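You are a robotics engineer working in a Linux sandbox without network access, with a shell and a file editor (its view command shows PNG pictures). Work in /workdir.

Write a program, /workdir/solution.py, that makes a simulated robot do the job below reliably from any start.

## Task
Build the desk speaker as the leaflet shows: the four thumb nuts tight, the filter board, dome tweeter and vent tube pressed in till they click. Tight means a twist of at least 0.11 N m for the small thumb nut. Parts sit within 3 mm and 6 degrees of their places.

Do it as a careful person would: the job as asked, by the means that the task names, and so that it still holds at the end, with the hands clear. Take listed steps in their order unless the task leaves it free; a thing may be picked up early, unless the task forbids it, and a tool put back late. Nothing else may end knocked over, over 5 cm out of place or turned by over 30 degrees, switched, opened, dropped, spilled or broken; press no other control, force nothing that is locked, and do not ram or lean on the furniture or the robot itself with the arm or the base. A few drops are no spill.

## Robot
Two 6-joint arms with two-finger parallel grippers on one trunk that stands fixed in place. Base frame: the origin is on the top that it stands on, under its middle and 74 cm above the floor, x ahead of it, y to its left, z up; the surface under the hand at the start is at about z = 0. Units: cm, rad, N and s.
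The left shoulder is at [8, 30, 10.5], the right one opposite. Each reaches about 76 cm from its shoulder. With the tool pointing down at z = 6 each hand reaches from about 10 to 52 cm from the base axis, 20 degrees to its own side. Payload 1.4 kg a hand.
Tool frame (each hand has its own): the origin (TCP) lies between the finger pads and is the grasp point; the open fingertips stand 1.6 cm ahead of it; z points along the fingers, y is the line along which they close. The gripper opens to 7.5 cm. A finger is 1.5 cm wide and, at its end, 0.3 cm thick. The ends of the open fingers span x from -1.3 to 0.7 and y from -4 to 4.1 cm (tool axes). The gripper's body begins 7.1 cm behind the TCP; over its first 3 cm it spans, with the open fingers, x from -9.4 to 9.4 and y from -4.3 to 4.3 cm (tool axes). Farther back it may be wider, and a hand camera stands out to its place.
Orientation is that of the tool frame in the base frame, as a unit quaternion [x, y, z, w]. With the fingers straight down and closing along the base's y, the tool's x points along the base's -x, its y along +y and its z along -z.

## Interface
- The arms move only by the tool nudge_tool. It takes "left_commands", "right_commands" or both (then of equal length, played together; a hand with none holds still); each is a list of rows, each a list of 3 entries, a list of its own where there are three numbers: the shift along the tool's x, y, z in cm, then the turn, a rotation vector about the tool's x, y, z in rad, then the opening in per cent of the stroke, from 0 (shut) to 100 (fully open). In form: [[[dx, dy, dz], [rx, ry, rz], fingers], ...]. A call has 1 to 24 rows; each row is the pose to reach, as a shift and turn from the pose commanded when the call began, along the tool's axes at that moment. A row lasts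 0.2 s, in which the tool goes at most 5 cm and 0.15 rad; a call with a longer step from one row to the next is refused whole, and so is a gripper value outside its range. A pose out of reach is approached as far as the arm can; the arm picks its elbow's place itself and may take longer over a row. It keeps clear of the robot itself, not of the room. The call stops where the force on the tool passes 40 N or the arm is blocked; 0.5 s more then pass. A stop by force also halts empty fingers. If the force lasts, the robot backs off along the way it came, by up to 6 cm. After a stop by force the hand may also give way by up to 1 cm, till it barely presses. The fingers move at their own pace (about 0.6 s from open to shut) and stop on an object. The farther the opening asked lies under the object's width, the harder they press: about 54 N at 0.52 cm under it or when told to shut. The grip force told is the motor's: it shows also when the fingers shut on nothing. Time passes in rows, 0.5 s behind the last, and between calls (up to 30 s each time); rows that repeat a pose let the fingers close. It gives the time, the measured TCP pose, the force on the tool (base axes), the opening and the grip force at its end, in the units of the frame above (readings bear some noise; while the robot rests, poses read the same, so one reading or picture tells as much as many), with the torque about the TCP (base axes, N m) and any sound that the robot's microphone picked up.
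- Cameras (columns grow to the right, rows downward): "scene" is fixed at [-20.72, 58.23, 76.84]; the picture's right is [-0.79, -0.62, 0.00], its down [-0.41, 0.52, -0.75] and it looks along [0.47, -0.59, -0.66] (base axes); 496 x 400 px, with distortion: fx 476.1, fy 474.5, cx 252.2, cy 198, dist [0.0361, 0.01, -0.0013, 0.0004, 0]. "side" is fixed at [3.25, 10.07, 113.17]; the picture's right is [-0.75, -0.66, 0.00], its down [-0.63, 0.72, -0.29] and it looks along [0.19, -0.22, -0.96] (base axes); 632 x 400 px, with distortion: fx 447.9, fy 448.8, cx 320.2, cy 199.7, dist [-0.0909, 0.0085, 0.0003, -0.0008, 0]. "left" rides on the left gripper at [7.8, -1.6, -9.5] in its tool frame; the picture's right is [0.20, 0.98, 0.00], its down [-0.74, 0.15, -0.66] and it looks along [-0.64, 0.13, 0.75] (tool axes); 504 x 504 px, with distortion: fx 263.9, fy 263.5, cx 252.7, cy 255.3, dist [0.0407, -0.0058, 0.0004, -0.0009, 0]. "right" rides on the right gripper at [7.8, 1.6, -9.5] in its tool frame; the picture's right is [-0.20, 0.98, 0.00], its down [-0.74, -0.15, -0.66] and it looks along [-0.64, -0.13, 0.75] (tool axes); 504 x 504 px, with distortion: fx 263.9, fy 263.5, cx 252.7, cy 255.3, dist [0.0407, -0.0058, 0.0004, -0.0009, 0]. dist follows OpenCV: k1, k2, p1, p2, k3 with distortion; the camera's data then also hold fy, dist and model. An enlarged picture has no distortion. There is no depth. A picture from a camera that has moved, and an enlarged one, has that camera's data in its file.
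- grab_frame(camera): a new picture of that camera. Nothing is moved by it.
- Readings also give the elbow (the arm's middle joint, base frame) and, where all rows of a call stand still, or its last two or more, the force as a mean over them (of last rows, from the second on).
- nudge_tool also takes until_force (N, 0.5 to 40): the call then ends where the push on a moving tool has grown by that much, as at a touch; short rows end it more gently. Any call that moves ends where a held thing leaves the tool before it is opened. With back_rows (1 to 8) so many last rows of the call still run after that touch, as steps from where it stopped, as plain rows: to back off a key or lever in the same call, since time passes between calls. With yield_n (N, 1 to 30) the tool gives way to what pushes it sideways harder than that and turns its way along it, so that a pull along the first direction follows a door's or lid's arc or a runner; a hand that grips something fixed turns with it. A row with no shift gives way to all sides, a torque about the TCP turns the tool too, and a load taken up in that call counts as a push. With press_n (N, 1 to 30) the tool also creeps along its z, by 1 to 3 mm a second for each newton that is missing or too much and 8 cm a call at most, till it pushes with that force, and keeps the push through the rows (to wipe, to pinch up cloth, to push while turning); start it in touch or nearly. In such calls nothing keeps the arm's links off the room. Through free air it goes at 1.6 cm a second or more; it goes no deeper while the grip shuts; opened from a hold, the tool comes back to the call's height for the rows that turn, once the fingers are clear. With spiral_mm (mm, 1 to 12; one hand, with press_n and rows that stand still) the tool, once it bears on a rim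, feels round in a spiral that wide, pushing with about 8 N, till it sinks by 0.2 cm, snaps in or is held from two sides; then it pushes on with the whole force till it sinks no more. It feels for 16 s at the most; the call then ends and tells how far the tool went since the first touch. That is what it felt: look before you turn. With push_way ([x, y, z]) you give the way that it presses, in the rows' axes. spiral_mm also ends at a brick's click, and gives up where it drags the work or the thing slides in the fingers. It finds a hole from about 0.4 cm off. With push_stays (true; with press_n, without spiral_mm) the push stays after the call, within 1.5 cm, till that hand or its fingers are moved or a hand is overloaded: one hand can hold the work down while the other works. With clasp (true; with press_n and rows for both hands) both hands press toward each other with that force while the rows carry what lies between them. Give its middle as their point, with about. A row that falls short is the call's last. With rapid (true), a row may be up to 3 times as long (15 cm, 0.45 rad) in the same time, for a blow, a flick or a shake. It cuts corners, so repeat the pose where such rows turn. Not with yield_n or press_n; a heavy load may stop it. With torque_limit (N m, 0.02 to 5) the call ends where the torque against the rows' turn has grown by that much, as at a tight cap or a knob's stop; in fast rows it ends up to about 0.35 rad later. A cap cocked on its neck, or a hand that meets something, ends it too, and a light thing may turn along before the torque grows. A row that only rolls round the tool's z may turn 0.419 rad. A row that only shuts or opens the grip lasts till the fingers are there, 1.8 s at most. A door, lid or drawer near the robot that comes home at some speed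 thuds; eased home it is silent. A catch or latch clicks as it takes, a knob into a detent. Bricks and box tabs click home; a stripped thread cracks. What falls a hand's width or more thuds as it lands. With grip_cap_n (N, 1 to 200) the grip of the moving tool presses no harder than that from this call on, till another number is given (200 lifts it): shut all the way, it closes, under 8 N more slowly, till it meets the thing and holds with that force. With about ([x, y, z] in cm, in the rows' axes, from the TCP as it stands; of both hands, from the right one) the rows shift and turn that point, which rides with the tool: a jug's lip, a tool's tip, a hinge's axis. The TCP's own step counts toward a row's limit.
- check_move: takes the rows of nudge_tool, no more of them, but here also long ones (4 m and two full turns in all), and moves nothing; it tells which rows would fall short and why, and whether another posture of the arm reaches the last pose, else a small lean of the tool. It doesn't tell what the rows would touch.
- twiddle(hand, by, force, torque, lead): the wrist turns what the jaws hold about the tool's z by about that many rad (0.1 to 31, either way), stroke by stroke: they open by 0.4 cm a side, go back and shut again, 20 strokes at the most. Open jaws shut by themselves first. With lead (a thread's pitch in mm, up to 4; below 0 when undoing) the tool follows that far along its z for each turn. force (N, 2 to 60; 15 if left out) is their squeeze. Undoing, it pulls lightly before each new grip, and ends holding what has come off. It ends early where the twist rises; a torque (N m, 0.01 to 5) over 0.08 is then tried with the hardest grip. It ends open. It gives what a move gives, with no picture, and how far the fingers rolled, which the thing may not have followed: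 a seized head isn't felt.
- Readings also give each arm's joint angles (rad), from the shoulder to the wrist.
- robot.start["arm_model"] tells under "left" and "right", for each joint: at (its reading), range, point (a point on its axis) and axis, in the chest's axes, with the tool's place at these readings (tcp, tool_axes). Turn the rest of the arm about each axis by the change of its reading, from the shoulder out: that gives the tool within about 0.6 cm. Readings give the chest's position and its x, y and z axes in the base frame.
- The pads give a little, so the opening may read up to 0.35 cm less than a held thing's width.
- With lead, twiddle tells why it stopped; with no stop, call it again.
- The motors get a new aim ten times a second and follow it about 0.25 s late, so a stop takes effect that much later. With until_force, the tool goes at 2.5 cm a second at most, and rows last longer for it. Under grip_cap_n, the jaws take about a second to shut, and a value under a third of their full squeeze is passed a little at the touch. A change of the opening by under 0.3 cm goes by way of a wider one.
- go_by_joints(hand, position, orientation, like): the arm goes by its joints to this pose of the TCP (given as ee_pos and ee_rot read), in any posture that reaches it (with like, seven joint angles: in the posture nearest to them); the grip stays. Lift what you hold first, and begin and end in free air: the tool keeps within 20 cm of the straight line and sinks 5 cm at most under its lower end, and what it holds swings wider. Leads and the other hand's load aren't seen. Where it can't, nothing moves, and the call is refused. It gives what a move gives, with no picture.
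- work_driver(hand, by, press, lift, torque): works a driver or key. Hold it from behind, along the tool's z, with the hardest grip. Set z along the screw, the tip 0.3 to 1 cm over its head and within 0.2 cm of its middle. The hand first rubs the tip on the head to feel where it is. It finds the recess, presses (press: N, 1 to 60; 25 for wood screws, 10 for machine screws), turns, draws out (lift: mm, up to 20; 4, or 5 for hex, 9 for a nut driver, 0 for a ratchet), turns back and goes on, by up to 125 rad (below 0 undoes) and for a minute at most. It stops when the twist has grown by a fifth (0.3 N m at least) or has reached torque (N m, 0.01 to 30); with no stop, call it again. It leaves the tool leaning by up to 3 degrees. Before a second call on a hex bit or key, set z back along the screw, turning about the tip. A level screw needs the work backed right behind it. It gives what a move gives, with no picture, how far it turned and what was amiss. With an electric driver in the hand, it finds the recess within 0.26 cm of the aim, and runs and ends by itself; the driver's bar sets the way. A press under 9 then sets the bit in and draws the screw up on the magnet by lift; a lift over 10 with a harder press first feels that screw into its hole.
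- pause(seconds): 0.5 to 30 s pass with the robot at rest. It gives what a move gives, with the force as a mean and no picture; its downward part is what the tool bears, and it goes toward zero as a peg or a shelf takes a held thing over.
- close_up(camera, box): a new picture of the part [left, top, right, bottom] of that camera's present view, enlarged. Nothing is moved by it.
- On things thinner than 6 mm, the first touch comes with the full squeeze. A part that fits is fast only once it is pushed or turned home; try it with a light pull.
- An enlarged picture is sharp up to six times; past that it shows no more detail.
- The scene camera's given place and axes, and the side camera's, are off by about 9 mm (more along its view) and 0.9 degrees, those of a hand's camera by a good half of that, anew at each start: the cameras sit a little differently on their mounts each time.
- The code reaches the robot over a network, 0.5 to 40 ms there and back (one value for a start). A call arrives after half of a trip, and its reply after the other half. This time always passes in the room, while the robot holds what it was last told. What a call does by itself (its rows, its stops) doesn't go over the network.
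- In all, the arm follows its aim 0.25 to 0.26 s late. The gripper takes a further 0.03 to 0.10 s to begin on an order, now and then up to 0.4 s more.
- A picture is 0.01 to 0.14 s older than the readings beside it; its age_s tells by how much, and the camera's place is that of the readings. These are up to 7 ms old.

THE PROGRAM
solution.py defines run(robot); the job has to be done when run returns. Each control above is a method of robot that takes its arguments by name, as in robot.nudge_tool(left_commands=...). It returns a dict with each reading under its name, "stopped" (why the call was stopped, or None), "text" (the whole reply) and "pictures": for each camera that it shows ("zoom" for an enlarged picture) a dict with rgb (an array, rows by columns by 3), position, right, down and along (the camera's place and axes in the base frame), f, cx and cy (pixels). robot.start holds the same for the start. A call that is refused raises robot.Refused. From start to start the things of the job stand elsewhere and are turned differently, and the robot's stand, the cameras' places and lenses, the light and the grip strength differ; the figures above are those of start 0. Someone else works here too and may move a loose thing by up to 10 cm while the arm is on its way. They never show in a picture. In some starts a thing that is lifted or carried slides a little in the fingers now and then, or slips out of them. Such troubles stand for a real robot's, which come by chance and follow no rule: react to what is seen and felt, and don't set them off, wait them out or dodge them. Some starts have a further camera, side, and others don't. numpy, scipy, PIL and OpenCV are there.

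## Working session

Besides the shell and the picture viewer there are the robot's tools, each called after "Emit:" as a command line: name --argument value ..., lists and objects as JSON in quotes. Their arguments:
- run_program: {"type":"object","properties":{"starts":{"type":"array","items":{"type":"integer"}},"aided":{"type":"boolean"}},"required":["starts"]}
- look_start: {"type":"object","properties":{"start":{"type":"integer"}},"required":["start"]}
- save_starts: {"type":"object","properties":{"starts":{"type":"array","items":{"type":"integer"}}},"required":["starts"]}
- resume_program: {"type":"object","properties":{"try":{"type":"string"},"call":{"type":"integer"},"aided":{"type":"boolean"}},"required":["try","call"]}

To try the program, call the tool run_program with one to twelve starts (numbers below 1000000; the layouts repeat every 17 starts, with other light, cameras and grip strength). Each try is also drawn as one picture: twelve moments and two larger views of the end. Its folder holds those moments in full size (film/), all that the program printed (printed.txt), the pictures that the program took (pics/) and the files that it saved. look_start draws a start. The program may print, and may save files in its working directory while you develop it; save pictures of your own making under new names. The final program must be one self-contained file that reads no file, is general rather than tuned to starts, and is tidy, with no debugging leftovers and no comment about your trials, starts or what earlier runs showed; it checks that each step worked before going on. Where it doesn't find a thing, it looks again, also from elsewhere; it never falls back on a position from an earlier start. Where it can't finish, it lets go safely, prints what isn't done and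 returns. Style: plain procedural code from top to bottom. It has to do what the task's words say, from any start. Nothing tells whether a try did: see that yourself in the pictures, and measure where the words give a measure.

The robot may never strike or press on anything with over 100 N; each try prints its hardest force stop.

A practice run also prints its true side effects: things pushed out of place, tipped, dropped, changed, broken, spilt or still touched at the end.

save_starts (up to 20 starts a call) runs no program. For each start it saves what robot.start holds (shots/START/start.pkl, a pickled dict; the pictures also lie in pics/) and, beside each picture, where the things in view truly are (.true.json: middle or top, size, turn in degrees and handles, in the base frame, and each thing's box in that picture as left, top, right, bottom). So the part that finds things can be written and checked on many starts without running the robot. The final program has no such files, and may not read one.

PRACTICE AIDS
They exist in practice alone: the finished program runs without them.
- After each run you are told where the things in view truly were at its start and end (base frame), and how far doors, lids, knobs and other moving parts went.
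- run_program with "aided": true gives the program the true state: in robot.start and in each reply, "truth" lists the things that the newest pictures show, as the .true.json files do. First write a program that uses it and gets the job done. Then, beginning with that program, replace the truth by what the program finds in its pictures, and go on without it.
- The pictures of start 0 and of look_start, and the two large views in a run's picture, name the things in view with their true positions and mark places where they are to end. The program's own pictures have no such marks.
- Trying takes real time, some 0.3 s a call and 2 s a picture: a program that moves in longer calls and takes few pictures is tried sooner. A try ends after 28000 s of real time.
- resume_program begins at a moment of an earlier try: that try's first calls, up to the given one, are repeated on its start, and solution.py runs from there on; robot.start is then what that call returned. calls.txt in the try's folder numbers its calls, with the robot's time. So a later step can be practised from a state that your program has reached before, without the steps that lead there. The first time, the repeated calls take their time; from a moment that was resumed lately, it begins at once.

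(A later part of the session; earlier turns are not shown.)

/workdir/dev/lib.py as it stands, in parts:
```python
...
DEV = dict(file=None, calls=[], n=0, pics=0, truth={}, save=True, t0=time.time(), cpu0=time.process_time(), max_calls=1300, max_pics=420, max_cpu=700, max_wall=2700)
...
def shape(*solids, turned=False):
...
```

```bash
cd /workdir; ls runs/014_start60/pics | head -5; ls runs/014_start60/pics | wc -l; cat > /tmp/pic.py <<'P'
# pic.py out cols run:pic ... : montage of the program's pictures by DEV pic number
import sys,glob,cv2,numpy as np
ims=[]
for a in sys.argv[2:]:
    r,n=a.split(':'); fs=sorted(f for f in glob.glob(f'/workdir/runs/{r}/pics/*.png') if not f.split('/')[-1].startswith('000_'))
    im=cv2.imread(fs[int(n)-1]); s=500/max(im.shape[:2]); im=cv2.resize(im,None,fx=s,fy=s,interpolation=cv2.INTER_AREA); c=np.zeros((500,500,3),np.uint8); c[:im.shape[0],:im.shape[1]]=im
    cv2.putText(c,a[4:],(3,18),0,.6,(0,255,255),2); ims.append(c)
k=int(sys.argv[1]); ims+=[ims[0]*0]*(-len(ims)%k)
cv2.imwrite('/tmp/a.png',np.vstack([np.hstack(ims[i:i+k]) for i in range(0,len(ims),k)]))
P
python3 /tmp/pic.py 3 014_start60:151 014_start60:155 014_start60:153 014_start51:109 014_start58:97 014_start58:101
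```

```text
000_left.json
000_left.png
000_right.json
000_right.png
000_scene.json
368
```

View /tmp/a.png

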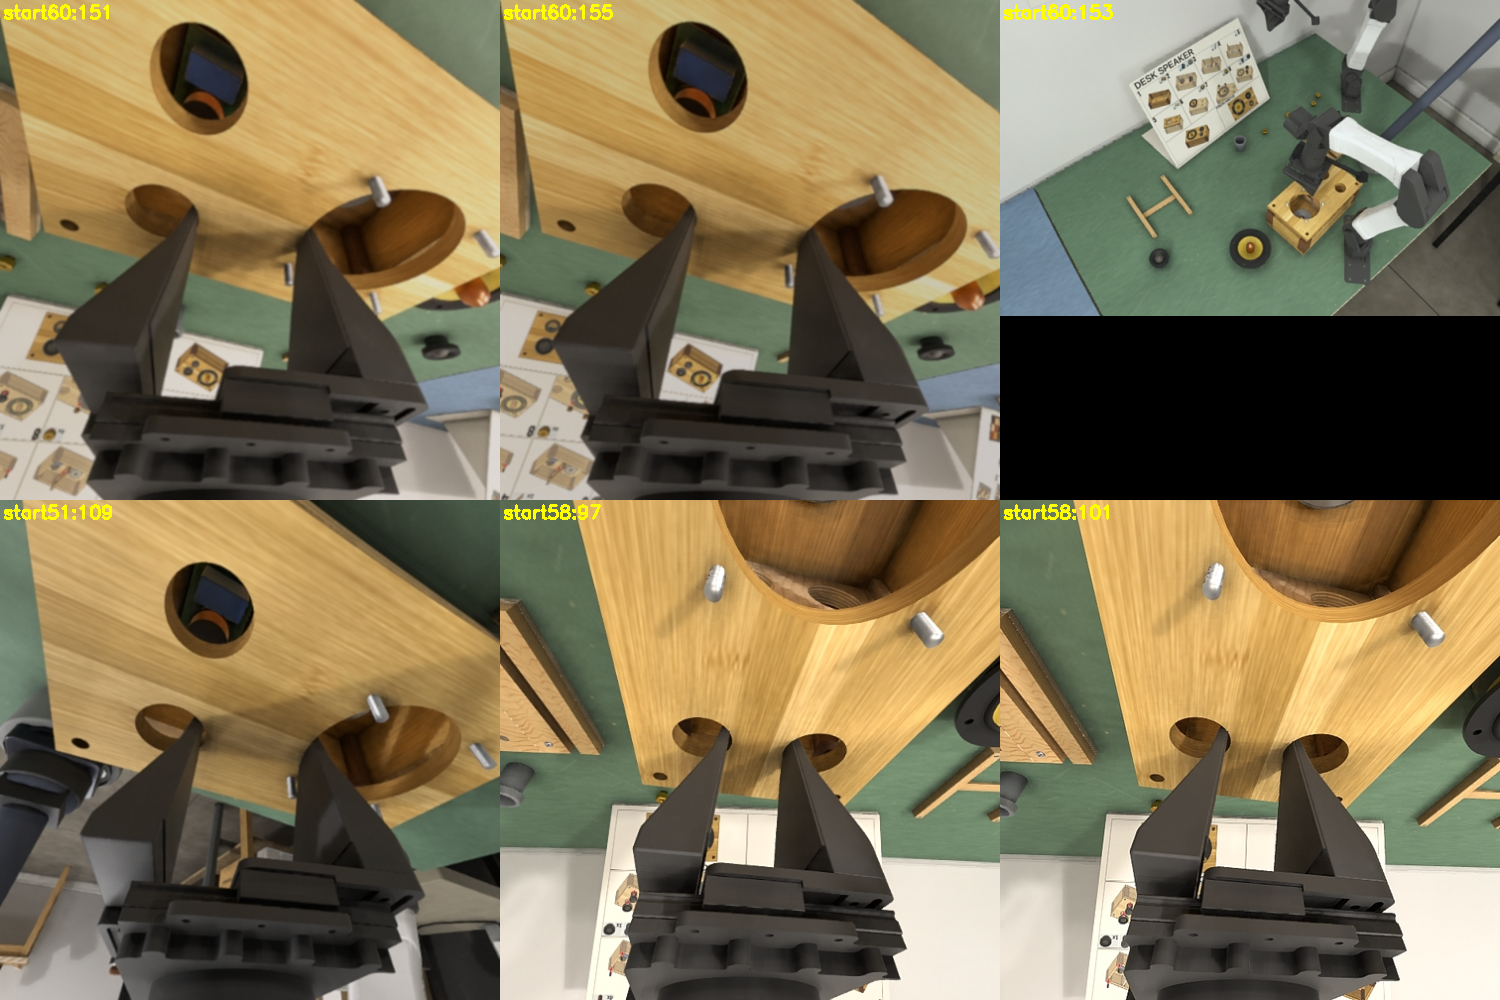

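```bash
cd /workdir; grep -v 'try \|nudge\|travel\|leaflet\|bolt' runs/014_start60/log.txt | sed -n '1,75p' | cut -c1-150
```

```text
[1] pause right t=1.0 rows 0 {'seconds': 0.5} at [ 30.6  -29.62  17.88] lag  F [-0.1, 0.9, -0.4] gap 7.49 0.0 
[2] FOUND baffle [68.02 24.04  0.83] yaw -32 err [ 0.91  1.24 -0.37] tilt 0
[2] FOUND driver [35.78 35.69 -0.  ] yaw -0 err [ 0.88  0.79 -0.14] tilt 0
[3] fit side pic2 baffle loose share 0.60 col 1.00 blur 13.4 d [-0.51 -2.6   0.53] [-0.8 -0.1 -1.8]
[3] fit side pic2 driver loose share 1.00 col 0.88 blur 4.9 d [-0.06  0.29  0.19] [-0.1 -0.  -0.2]
[3] FOUND cabinet [19.82 20.77  0.  ] yaw -128 err [0.82 0.37 0.  ] tilt 0
[9] fit left pic5 gripper  share 0.41 col 0.98 blur 24.8 d [ 0.05 -0.05  0.19] [-0.1  0.  -0.2]
[11] fit left pic6 gripper  share 0.28 col 0.89 blur 2.4 d [-0.02  0.01 -0.  ] [0.  0.1 0.1]
[16] fit right pic7 gripper  share 0.15 col 0.95 blur 24.8 d [-0.1   0.53  0.12] [-0.3 -0.6  0.2]
[18] fit right pic8 gripper  share 0.15 col 0.98 blur 43.0 d [-0.06  0.24  0.27] [0.2 0.  0.1]
[20] scan left 12.730528255307695
[21] fit left pic9 cabinet loose share 0.70 col 0.98 blur 111.8 d [ 0.93 -1.01 -0.16] [-0.8 -0.4 -0.8]
[21] fit left pic9 driver loose share 0.78 col 0.91 blur 8.1 d [-0.    0.32  0.24] [1.  0.1 0.4]
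[21] FOUND dowel [27.89 11.86  0.  ] yaw -0 err [ 1.29 -1.34  0.  ] tilt 0
[22] scan left 12.81964334458479
[23] fit left pic10 cabinet loose share 0.63 col 0.98 blur 22.1 d [0.31 0.24 0.01] [ 0.4 -0.4 -0.2]
[23] fit left pic10 baffle loose share 0.62 col 1.00 blur 2.7 d [-0.02 -0.09 -0.44] [-0.4  0.6 -0.2]
[23] fit left pic10 driver loose share 0.73 col 0.93 blur 0.8 d [0.07 0.07 0.14] [ 0.2 -0.1  0.1]
[23] FOUND tweeter [59.03 39.12 -0.  ] yaw -0 err [ 0.33 -0.68 -0.05] tilt 0
[24] scan left 10.953474051395734
[25] fit left pic11 cabinet loose share 0.56 col 1.00 blur 17.5 d [-0.31 -0.18 -0.14] [-0.1  0.3  0.2]
[25] fit left pic11 baffle loose share 0.72 col 1.00 blur 2.0 d [-0.07  0.12  0.11] [0.1 0.  0.1]
[25] fit left pic11 driver loose share 0.84 col 0.93 blur 1.1 d [ 0.06 -0.01  0.04] [-0.   0.  -0.1]
[25] fit left pic11 tweeter loose share 0.63 col 0.77 blur 2.0 d [ 0.15  0.22 -0.12] [-0.   0.2  0.1]
[27] scan right 13.356606805371621
[28] fit right pic12 cabinet loose share 0.34 col 0.91 blur 114.4 d [ 1.28 -1.36 -0.19] [ 0.6 -0.3  2.2]
[28] fit right pic12 cabinet loose share 0.17 col 0.87 blur 173.1 d [-0.55 -0.91 -0.86] [-0.5 -1.3  3.4]
[28] fit right pic12 baffle loose share 0.63 col 0.97 blur 39.2 d [-2.21 -0.15  1.98] [1.8 0.4 0.6]
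[28] fit right pic12 driver loose share 0.62 col 0.80 blur 2.6 d [ 0.12  0.08 -0.15] [-0.3  0.1 -0.2]
[28] fit right pic12 tweeter loose share 0.59 col 0.73 blur 1.5 d [ 0.08 -0.04 -0.07] [-0.1  0.1 -0.1]
[28] FOUND tube [43.65 -0.73 -0.  ] yaw -0 err [ 1.15 -0.63 -0.05] tilt 0
[29] scan right 12.869619420770755
[30] fit right pic13 cabinet loose share 0.64 col 0.96 blur 6.3 d [-0.16 -0.86  0.81] [-0.4  0.3  0.6]
[30] fit right pic13 baffle loose share 0.59 col 0.96 blur 1.2 d [-0.15  0.14 -0.11] [0.1 0.3 0.2]
[30] fit right pic13 driver loose share 0.63 col 0.74 blur 0.4 d [0.01 0.03 0.09] [ 0.2 -0.1  0. ]
[30] fit right pic13 tube loose share 0.76 col 0.95 blur 2.6 d [-0.02  0.15  0.03] [-0.1 -0.   0.1]
[30] fit right pic13 dowel loose share 0.00 col 0.00 blur 2.0 d [0. 0. 0.] [0. 0. 0.]
[30] lost dowel [27.79 11.78  0.  ]
[30] FOUND nut [35.93 -7.77 -0.  ] yaw -0 err [ 0.63 -0.47 -0.  ] tilt 0
[30] FOUND dowel [29.81 -6.12 -0.  ] yaw -0 err [ 0.71 -0.42 -0.  ] tilt 0
[31] scan right 11.37170524074553
[32] fit right pic14 cabinet loose share 0.67 col 0.93 blur 4.3 d [-0.14  0.18 -0.01] [0.2 0.1 0.1]
[32] fit right pic14 baffle loose share 0.63 col 0.98 blur 1.4 d [-0.01  0.    0.11] [ 0.1  0.  -0. ]
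[32] fit right pic14 tweeter loose share 0.69 col 0.60 blur 1.3 d [ 0.09 -0.07 -0.04] [-0.1  0.  -0. ]
[32] fit right pic14 tube loose share 0.80 col 0.91 blur 4.1 d [0.02 0.06 0.02] [-0.1 -0.   0. ]
[32] fit right pic14 nut loose share 0.81 col 0.93 blur 2.1 d [-0.01 -0.02 -0.  ] [ 0. -0. -0.]
[32] fit right pic14 dowel loose share 0.84 col 0.83 blur 2.8 d [ 0.01 -0.   -0.  ] [-0.  0.  0.]
[32] FOUND holder [17.99 -4.25  0.  ] yaw -135 
[34] fit scene pic15 cabinet loose share 0.00 col 0.00 blur 0.6 d [0. 0. 0.] [0. 0. 0.]
[34] fit scene pic15 cabinet loose share 0.00 col 0.00 blur 22.8 d [0. 0. 0.] [0. 0. 0.]
[34] lost cabinet [19.81 20.05 -0.03]
[34] fit scene pic15 baffle loose share 0.55 col 0.99 blur 0.2 d [-0.03 -0.02  0.02] [0.1 0.  0. ]
[34] fit scene pic15 holder loose share 0.47 col 0.98 blur 1.1 d [0.13 0.19 0.35] [-0.  -0.2  0.2]
[34] fit scene pic15 driver loose share 0.86 col 0.87 blur 0.3 d [ 0.   -0.01 -0.03] [-0. -0.  0.]
[35] fit side pic16 baffle loose share 0.59 col 1.00 blur 0.2 d [ 0.   -0.01 -0.01] [-0.1 -0.  -0. ]
[35] fit side pic16 holder loose share 0.90 col 0.99 blur 0.7 d [-0.01  0.09 -0.15] [0.1 0.1 0.1]
[35] fit side pic16 driver loose share 0.93 col 0.87 blur 0.3 d [-0.03 -0.02 -0.01] [-0. -0.  0.]
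[36] pause right t=74.3 rows 0 {'seconds': 0.5} at [ 37.22 -12.06  27.08] lag  F [-0.6, 0.3, -0.4] gap 2.53 0.0 
[37] FOUND baffle [67.98 24.    0.83] yaw -32 err [ 0.87  1.2  -0.37] tilt 0
[37] FOUND driver [35.59 35.79 -0.  ] yaw 0 err [ 0.69  0.89 -0.14] tilt 0
[38] fit side pic18 baffle loose share 0.61 col 1.00 blur 13.2 d [-0.34 -2.52  0.66] [-0.9 -0.3 -1.7]
[38] fit side pic18 driver loose share 0.85 col 0.87 blur 4.8 d [0.03 0.3  0.13] [-0.1 -0.  -0.2]
[38] FOUND holder [18.22 -3.08 -0.  ] yaw -135 
[44] fit left pic21 gripper  share 0.34 col 0.97 blur 24.8 d [ 0.05 -0.04  0.19] [-0.2  0.2 -0.2]
[46] fit left pic22 gripper  share 0.31 col 0.91 blur 2.4 d [-0.01  0.01  0.  ] [0.  0.2 0. ]
[51] fit right pic23 gripper  share 0.15 col 0.98 blur 24.8 d [-0.12  0.54  0.13] [-0.3 -0.5  0.2]
[53] fit right pic24 gripper  share 0.19 col 0.98 blur 43.0 d [-0.08  0.24  0.27] [0.2 0.  0.1]
[55] scan left 10.912279318807695
[57] scan left 10.469551659582024
[58] fit left pic26 baffle loose share 0.61 col 0.99 blur 37.0 d [-0.4  -1.2  -0.81] [-0.3  1.2 -0.6]
[58] fit left pic26 driver loose share 0.80 col 0.93 blur 7.1 d [-0.    0.01  0.13] [ 0.   0.2 -0. ]
[59] scan left 9.253759439250999
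[60] fit left pic27 baffle loose share 0.70 col 0.99 blur 4.6 d [-0.53  0.75 -0.27] [0.6 0.5 0.4]
[60] fit left pic27 driver loose share 0.84 col 0.93 blur 2.3 d [ 0.05 -0.09 -0.05] [-0.1 -0.1  0. ]
[62] scan right 10.205034355003846
```

```bash
cd /workdir; grep 'FOUND\|lost\|CHECKP\|PLAN\|fit .* \(dowel\|nut\|ring\) loose' runs/014_start61/log.txt | sed -n '1,140p' | cut -c1-130 | grep -v 'share 0.[6-9]' | head -90
```

```text
[2] FOUND cabinet [32.68 14.4  -0.  ] yaw 1 err [-1.52  0.29 -0.  ] tilt 0
[2] FOUND holder [33.45  4.86 -0.  ] yaw -89 
[3] FOUND baffle [49.96 58.37  0.69] yaw -78 err [-0.74 -1.03 -0.51] tilt 0
[3] FOUND driver [28.15 45.89 -0.  ] yaw -0 err [-0.75 -0.91 -0.14] tilt 0
[21] FOUND ring [47.38 -3.92  0.  ] yaw -0 err [-0.72 -0.52  0.  ] tilt 0
[21] FOUND tube [27.18 26.53 -0.  ] yaw -0 err [-0.72 -0.37 -0.05] tilt 0
[21] FOUND nut [ 53.5  -12.21  -0.  ] yaw 0 err [-0.8  -0.31 -0.  ] tilt 0
[21] FOUND dowel [31.69 26.68 -0.  ] yaw -0 err [-0.71 -0.42 -0.  ] tilt 0
[23] FOUND board [ 43.87 -20.38  -0.  ] yaw -123 err [-1.73  0.02 -0.  ] tilt 0
[23] FOUND nut [22.72 -8.09 -0.  ] yaw 0 err [-1.68 -0.19 -0.  ] tilt 0
[23] FOUND nut [12.91 16.99 -0.  ] yaw -0 err [-1.59 -0.11 -0.  ] tilt 0
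[23] FOUND dowel [16.93  9.21 -0.  ] yaw -0 err [-1.57 -0.19 -0.  ] tilt 0
[25] FOUND nut [ 35.42 -14.88   0.  ] yaw 0 err [-1.68 -0.08  0.  ] tilt 0
[25] FOUND dowel [48.52  1.87 -0.  ] yaw -0 err [-1.58 -0.23 -0.  ] tilt 0
[29] fit right pic12 nut loose share 0.47 col 0.58 blur 1.2 d [ 0.02  0.01 -0.05] [ 0.  -0.1  0. ]
[33] fit right pic14 nut loose share 0.59 col 0.90 blur 0.8 d [-0.   -0.01 -0.01] [ 0. -0.  0.]
[33] fit right pic14 dowel loose share 0.00 col 0.00 blur 1.5 d [0. 0. 0.] [0. 0. 0.]
[33] lost dowel [17.12  9.14  0.  ]
[44] fit right pic19 nut loose share 0.00 col 0.00 blur 0.9 d [0. 0. 0.] [0. 0. 0.]
[44] lost nut [13.21 16.98 -0.01]
[46] FOUND nut [13.2  16.98  0.  ] yaw -0 err [-1.3  -0.12  0.  ] tilt 0
[50] fit right pic22 nut loose share 0.55 col 0.66 blur 1.5 d [-0.   -0.01 -0.05] [-0.1 -0.   0. ]
[56] FOUND tweeter [43.05 27.55 -0.  ] yaw -0 err [-1.55 -0.15 -0.05] tilt 0
[56] CHECKPOINT step 0 call 56 cpu 37 wall 231
[58] PLAN board ('right', 0, 0, 12, False, 1.07)
[65] lost board [ 44.14 -20.37   3.33]
[68] FOUND board [ 44.2  -20.29  -0.  ] yaw -120 err [-1.2  -0.09 -0.  ] tilt 0
[68] PLAN board ('right', 0, 0, 12, False, 0.87)
[82] PLAN board ('left', 1, 0, 12, True, 1.17)
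[103] CHECKPOINT step 1 call 103 cpu 47 wall 337
[105] PLAN ring ('left', 0, 16, 21, True, 1.17)
[107] fit left pic40 ring loose share 0.00 col 0.00 blur 15.0 d [0. 0. 0.] [0. 0. 0.]
[107] fit left pic40 ring loose share 0.00 col 0.00 blur 32.9 d [0. 0. 0.] [0. 0. 0.]
[107] lost ring [46.64 -3.46 -0.01]
[108] fit left pic41 nut loose share 0.00 col 0.00 blur 3.6 d [0. 0. 0.] [0. 0. 0.]
[108] lost nut [ 52.88 -11.87  -0.01]
[108] fit left pic41 dowel loose share 0.00 col 0.00 blur 5.8 d [0. 0. 0.] [0. 0. 0.]
[108] lost dowel [48.7   2.05 -0.01]
[108] FOUND dowel [54.59 -0.79  0.  ] yaw 0 err [ 4.49 -2.89  0.  ] tilt 0
[110] fit left pic42 nut loose share 0.00 col 0.00 blur 1.8 d [0. 0. 0.] [0. 0. 0.]
[110] lost nut [22.97 -8.06  0.02]
[110] fit left pic42 nut loose share 0.00 col 0.00 blur 1.3 d [0. 0. 0.] [0. 0. 0.]
[110] lost nut [ 35.71 -14.87   0.01]
[110] fit left pic42 dowel loose share 0.00 col 0.00 blur 2.0 d [0. 0. 0.] [0. 0. 0.]
[110] FOUND nut [31.6 -9.5 -0. ] yaw 0 err [ 7.2 -1.6 -0. ] tilt 0
[110] FOUND nut [20.67 -4.17 -0.  ] yaw -0 err [-3.73  3.73 -0.  ] tilt 0
[112] fit left pic43 nut loose share 0.00 col 0.00 blur 1.4 d [0. 0. 0.] [0. 0. 0.]
[112] lost nut [31.55 -9.39 -0.  ]
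[112] fit left pic43 nut loose share 0.00 col 0.00 blur 1.7 d [0. 0. 0.] [0. 0. 0.]
[112] lost nut [20.62 -4.01 -0.  ]
[112] fit left pic43 dowel loose share 0.00 col 0.00 blur 3.1 d [0. 0. 0.] [0. 0. 0.]
[112] lost dowel [54.57 -0.62  0.  ]
[112] FOUND ring [46.64 -3.45  0.  ] yaw -0 err [-1.46 -0.05  0.  ] tilt 0
[112] FOUND nut [22.97 -8.02  0.  ] yaw -0 err [-1.43 -0.12  0.  ] tilt 0
[112] FOUND nut [ 35.66 -14.81   0.  ] yaw -0 err [-1.44 -0.01  0.  ] tilt 0
[112] FOUND nut [ 52.81 -11.78   0.  ] yaw -0 err [-1.49  0.12  0.  ] tilt 0
[112] FOUND dowel [48.7   2.04 -0.  ] yaw 0 err [-1.4  -0.06 -0.  ] tilt 0
[112] PLAN ring ('right', 0, 16, 2, True, 1.24)
[144] CHECKPOINT step 2 call 144 cpu 62 wall 439
[146] PLAN brace ('left', 0, 0, 0, True, 0.95)
[166] CHECKPOINT step 3 call 166 cpu 65 wall 506
[168] PLAN dowel ('left', 0, 0, 0, True, 0.36)
[187] CHECKPOINT step 4 call 187 cpu 68 wall 555
[189] PLAN dowel ('left', 0, 16, 23, True, 0.91)
[193] fit left pic73 dowel loose share 0.47 col 0.93 blur 15.3 d [-0.22 -0.07  0.09] [-0.1 -0.2 -0. ]
[210] CHECKPOINT step 5 call 210 cpu 72 wall 600
[216] FOUND dowel [17.02  9.3  -0.  ] yaw -0 err [-1.48 -0.1  -0.  ] tilt 0
[216] PLAN dowel ('left', 0, 8, 19, True, 0.66)
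[220] fit left pic84 dowel loose share 0.54 col 0.91 blur 16.4 d [-0.    0.    0.06] [-0.1 -0.  -0. ]
[239] CHECKPOINT step 6 call 239 cpu 79 wall 671
[248] fit right pic95 nut loose share 0.00 col 0.00 blur 1.7 d [0. 0. 0.] [0. 0. 0.]
[260] FOUND dowel [46.37 14.33 -0.  ] yaw -0 err [-1.53  0.13 -0.  ] tilt 0
[260] PLAN dowel ('left', 0, 8, 0, True, 3.64)
[263] PLAN dowel ('left', 0, 8, 0, True, 5.04)
[265] lost dowel [46.37 14.33 -0.  ]
[279] fit right pic109 nut loose share 0.00 col 0.00 blur 0.9 d [0. 0. 0.] [0. 0. 0.]
[279] lost nut [13.   16.97 -0.01]
[281] fit right pic110 nut loose share 0.31 col 0.88 blur 2.1 d [-0.    0.01  0.  ] [ 0.  0. -0.]
```

```bash
cd /workdir; sed -n '/\[97\] /,/\[111\] /p' runs/014_start61/log.txt | grep -v 'try \|leaflet\|bolt' | cut -c1-190;  python3 /tmp/pic.py 3 014_start61:40 014_start61:41 014_start61:42 014_start61:14 014_start61:109 014_start60:15
```

```text
[97] fit left pic36 cabinet loose share 0.83 col 0.94 blur 5.3 d [ 0.03 -0.18  0.11] [-0.3 -0.  -0.2]
[97] fit left pic36 board held share 0.18 col 0.72 blur 1.5 d [-0.01  0.04  0.03] [0.2 0.1 0. ]
[97] fit left pic36 board held share 0.22 col 0.73 blur 13.0 d [-0.01  0.09  0.08] [0.6 0.1 0. ]
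[98] nudge_tool left t=203.2 rows 9  at [38.9  15.14  4.57] lag [0.03 0.06 0.03] F [-0.8, 0.8, -0.7] gap 2.68 53.7 
[98] settle [0.02 0.05 0.03] [ 0.08 -0.07  0.2 ]
[99] nudge_tool left t=204.8 rows 5  at [38.98 15.18  3.9 ] lag [-0.03  0.01 -0.39] F [-0.7, 0.0, 1.1] gap 2.68 53.9 
[99] ENTER board 0 [ 0.05 -0.01 -0.4 ] [-0.02 -0.09 -0.12]
[100] nudge_tool left t=206.4 rows 4 {'until_force': 14} at [38.9  15.12  3.81] lag [ 0.02  0.02 -2.22] F [2.1, -1.7, 0.1] gap 2.68 53.9 stopped in row 4 (left hand): the force on the tool c
[100] PUSH board 14 [-0.03 -0.07 -0.12] [-0.01 -0.24 -0.32]
[101] nudge_tool left t=207.4 rows 2  at [38.97 15.2   3.8 ] lag [-0.04 -0.02 -0.31] F [-0.8, 0.2, 0.6] gap 3.49 0.0 
[102] nudge_tool left t=209.3 rows 7  at [39.02 15.17 10.51] lag [-0.03 -0.01  0.23] F [-1.3, 0.6, -1.7] gap 3.49 0.1 
[103] fit left pic37 board fitted share 0.41 col 0.85 blur 5.9 d [-0.03 -0.02 -0.09] [ 0.3  0.2 -0.1]
[103] PLACED board True [-0.   -0.01 -0.05] TRUE in cabinet [ 6.2  -0.01  2.5 ] foot [1.2, 3.8] yaw 0 tilt 0 cabinet [34.2, 14.1, 3.6] 1.0
[103] CHECKPOINT step 1 call 103 cpu 47 wall 337
[104] fit scene pic38 cabinet loose share 0.73 col 0.99 blur 0.4 d [-0.    0.04 -0.01] [ 0.  0. -0.]
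[104] fit scene pic38 baffle loose share 0.72 col 1.00 blur 0.2 d [ 0.01  0.01 -0.  ] [ 0. -0. -0.]
[104] fit scene pic38 holder loose share 0.68 col 0.98 blur 0.2 d [0.01 0.   0.  ] [ 0. -0.  0.]
[105] fit side pic39 cabinet loose share 0.68 col 0.96 blur 0.2 d [-0.    0.02 -0.  ] [-0.  0. -0.]
[105] fit side pic39 baffle loose share 0.66 col 0.99 blur 0.2 d [-0. -0.  0.] [-0. -0. -0.]
[105] fit side pic39 driver loose share 0.77 col 0.82 blur 0.2 d [-0.01 -0.01  0.01] [0. 0. 0.]
[105] PLAN ring ('left', 0, 16, 21, True, 1.17)
[105] travel left [ 0.69  1.08  0.45  1.26  1.55 -0.1 ] 41
[106] nudge_tool left t=214.7 rows 11  at [46.71 -3.05  5.99] lag [-0.48  0.03 -0.75] F [-2.1, 3.6, -1.0] gap 6.6 0.0 
[107] fit left pic40 ring loose share 0.00 col 0.00 blur 15.0 d [0. 0. 0.] [0. 0. 0.]
[107] fit left pic40 ring loose share 0.00 col 0.00 blur 32.9 d [0. 0. 0.] [0. 0. 0.]
[107] lost ring [46.64 -3.46 -0.01]
[108] fit left pic41 holder loose share 0.07 col 0.93 blur 35.9 d [-0.15  0.15 -0.03] [0.  0.1 0.2]
[108] fit left pic41 holder loose share 0.22 col 0.90 blur 1065.1 d [ 5.42  3.18 -0.06] [-0.  -0.  -3.8]
[108] fit left pic41 nut loose share 0.00 col 0.00 blur 3.6 d [0. 0. 0.] [0. 0. 0.]
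[108] lost nut [ 52.88 -11.87  -0.01]
[108] fit left pic41 dowel loose share 0.00 col 0.00 blur 5.8 d [0. 0. 0.] [0. 0. 0.]
[108] lost dowel [48.7   2.05 -0.01]
[108] FOUND dowel [54.59 -0.79  0.  ] yaw 0 err [ 4.49 -2.89  0.  ] tilt 0
[108] travel left [ 0.9  -0.03  1.47  1.24  1.58 -0.  ] 49
[109] nudge_tool left t=221.2 rows 12  at [24.8   6.75 22.57] lag [-0.24 -0.1  -0.6 ] F [1.5, -0.8, 3.0] gap 6.6 0.0 
[109] scan left 2230.818182746681
[110] fit left pic42 cabinet loose share 0.11 col 0.75 blur 2.0 d [ 0.05 -0.16  0.01] [-0.1 -0.  -0. ]
[110] fit left pic42 cabinet loose share 0.10 col 0.71 blur 74.9 d [-6.45 -4.11  0.  ] [ 0.  -0.   2.4]
[110] fit left pic42 holder loose share 0.00 col 0.00 blur 1.3 d [0. 0. 0.] [0. 0. 0.]
[110] fit left pic42 brace loose share 0.05 col 0.72 blur 1.4 d [-0.08  0.09  0.02] [0.1 0.1 0.1]
[110] fit left pic42 nut loose share 0.00 col 0.00 blur 1.8 d [0. 0. 0.] [0. 0. 0.]
[110] lost nut [22.97 -8.06  0.02]
[110] fit left pic42 nut loose share 0.00 col 0.00 blur 1.3 d [0. 0. 0.] [0. 0. 0.]
[110] lost nut [ 35.71 -14.87   0.01]
[110] fit left pic42 dowel loose share 0.00 col 0.00 blur 2.0 d [0. 0. 0.] [0. 0. 0.]
[110] FOUND nut [31.6 -9.5 -0. ] yaw 0 err [ 7.2 -1.6 -0. ] tilt 0
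[110] FOUND nut [20.67 -4.17 -0.  ] yaw -0 err [-3.73  3.73 -0.  ] tilt 0
[110] travel left [ 1.02  0.06  1.46  1.26  1.62 -0.79] 14
[111] nudge_tool left t=226.8 rows 10  at [25.96  5.   20.4 ] lag [-0.06 -0.11 -0.34] F [-0.6, 0.5, -0.8] gap 6.6 0.0 
```

```bash
cd /workdir; ls; wc -l src/*
```

```text
dev
pics
runs
shots
solution.py
src
start0
   61 src/0head.py
   47 src/1arm.py
  135 src/2shapes.py
  126 src/3est.py
  182 src/4fit.py
  308 src/5see.py
  254 src/6move.py
   88 src/7survey.py
  141 src/8plan.py
  133 src/9hold.py
  303 src/9job.py
 1778 total
```

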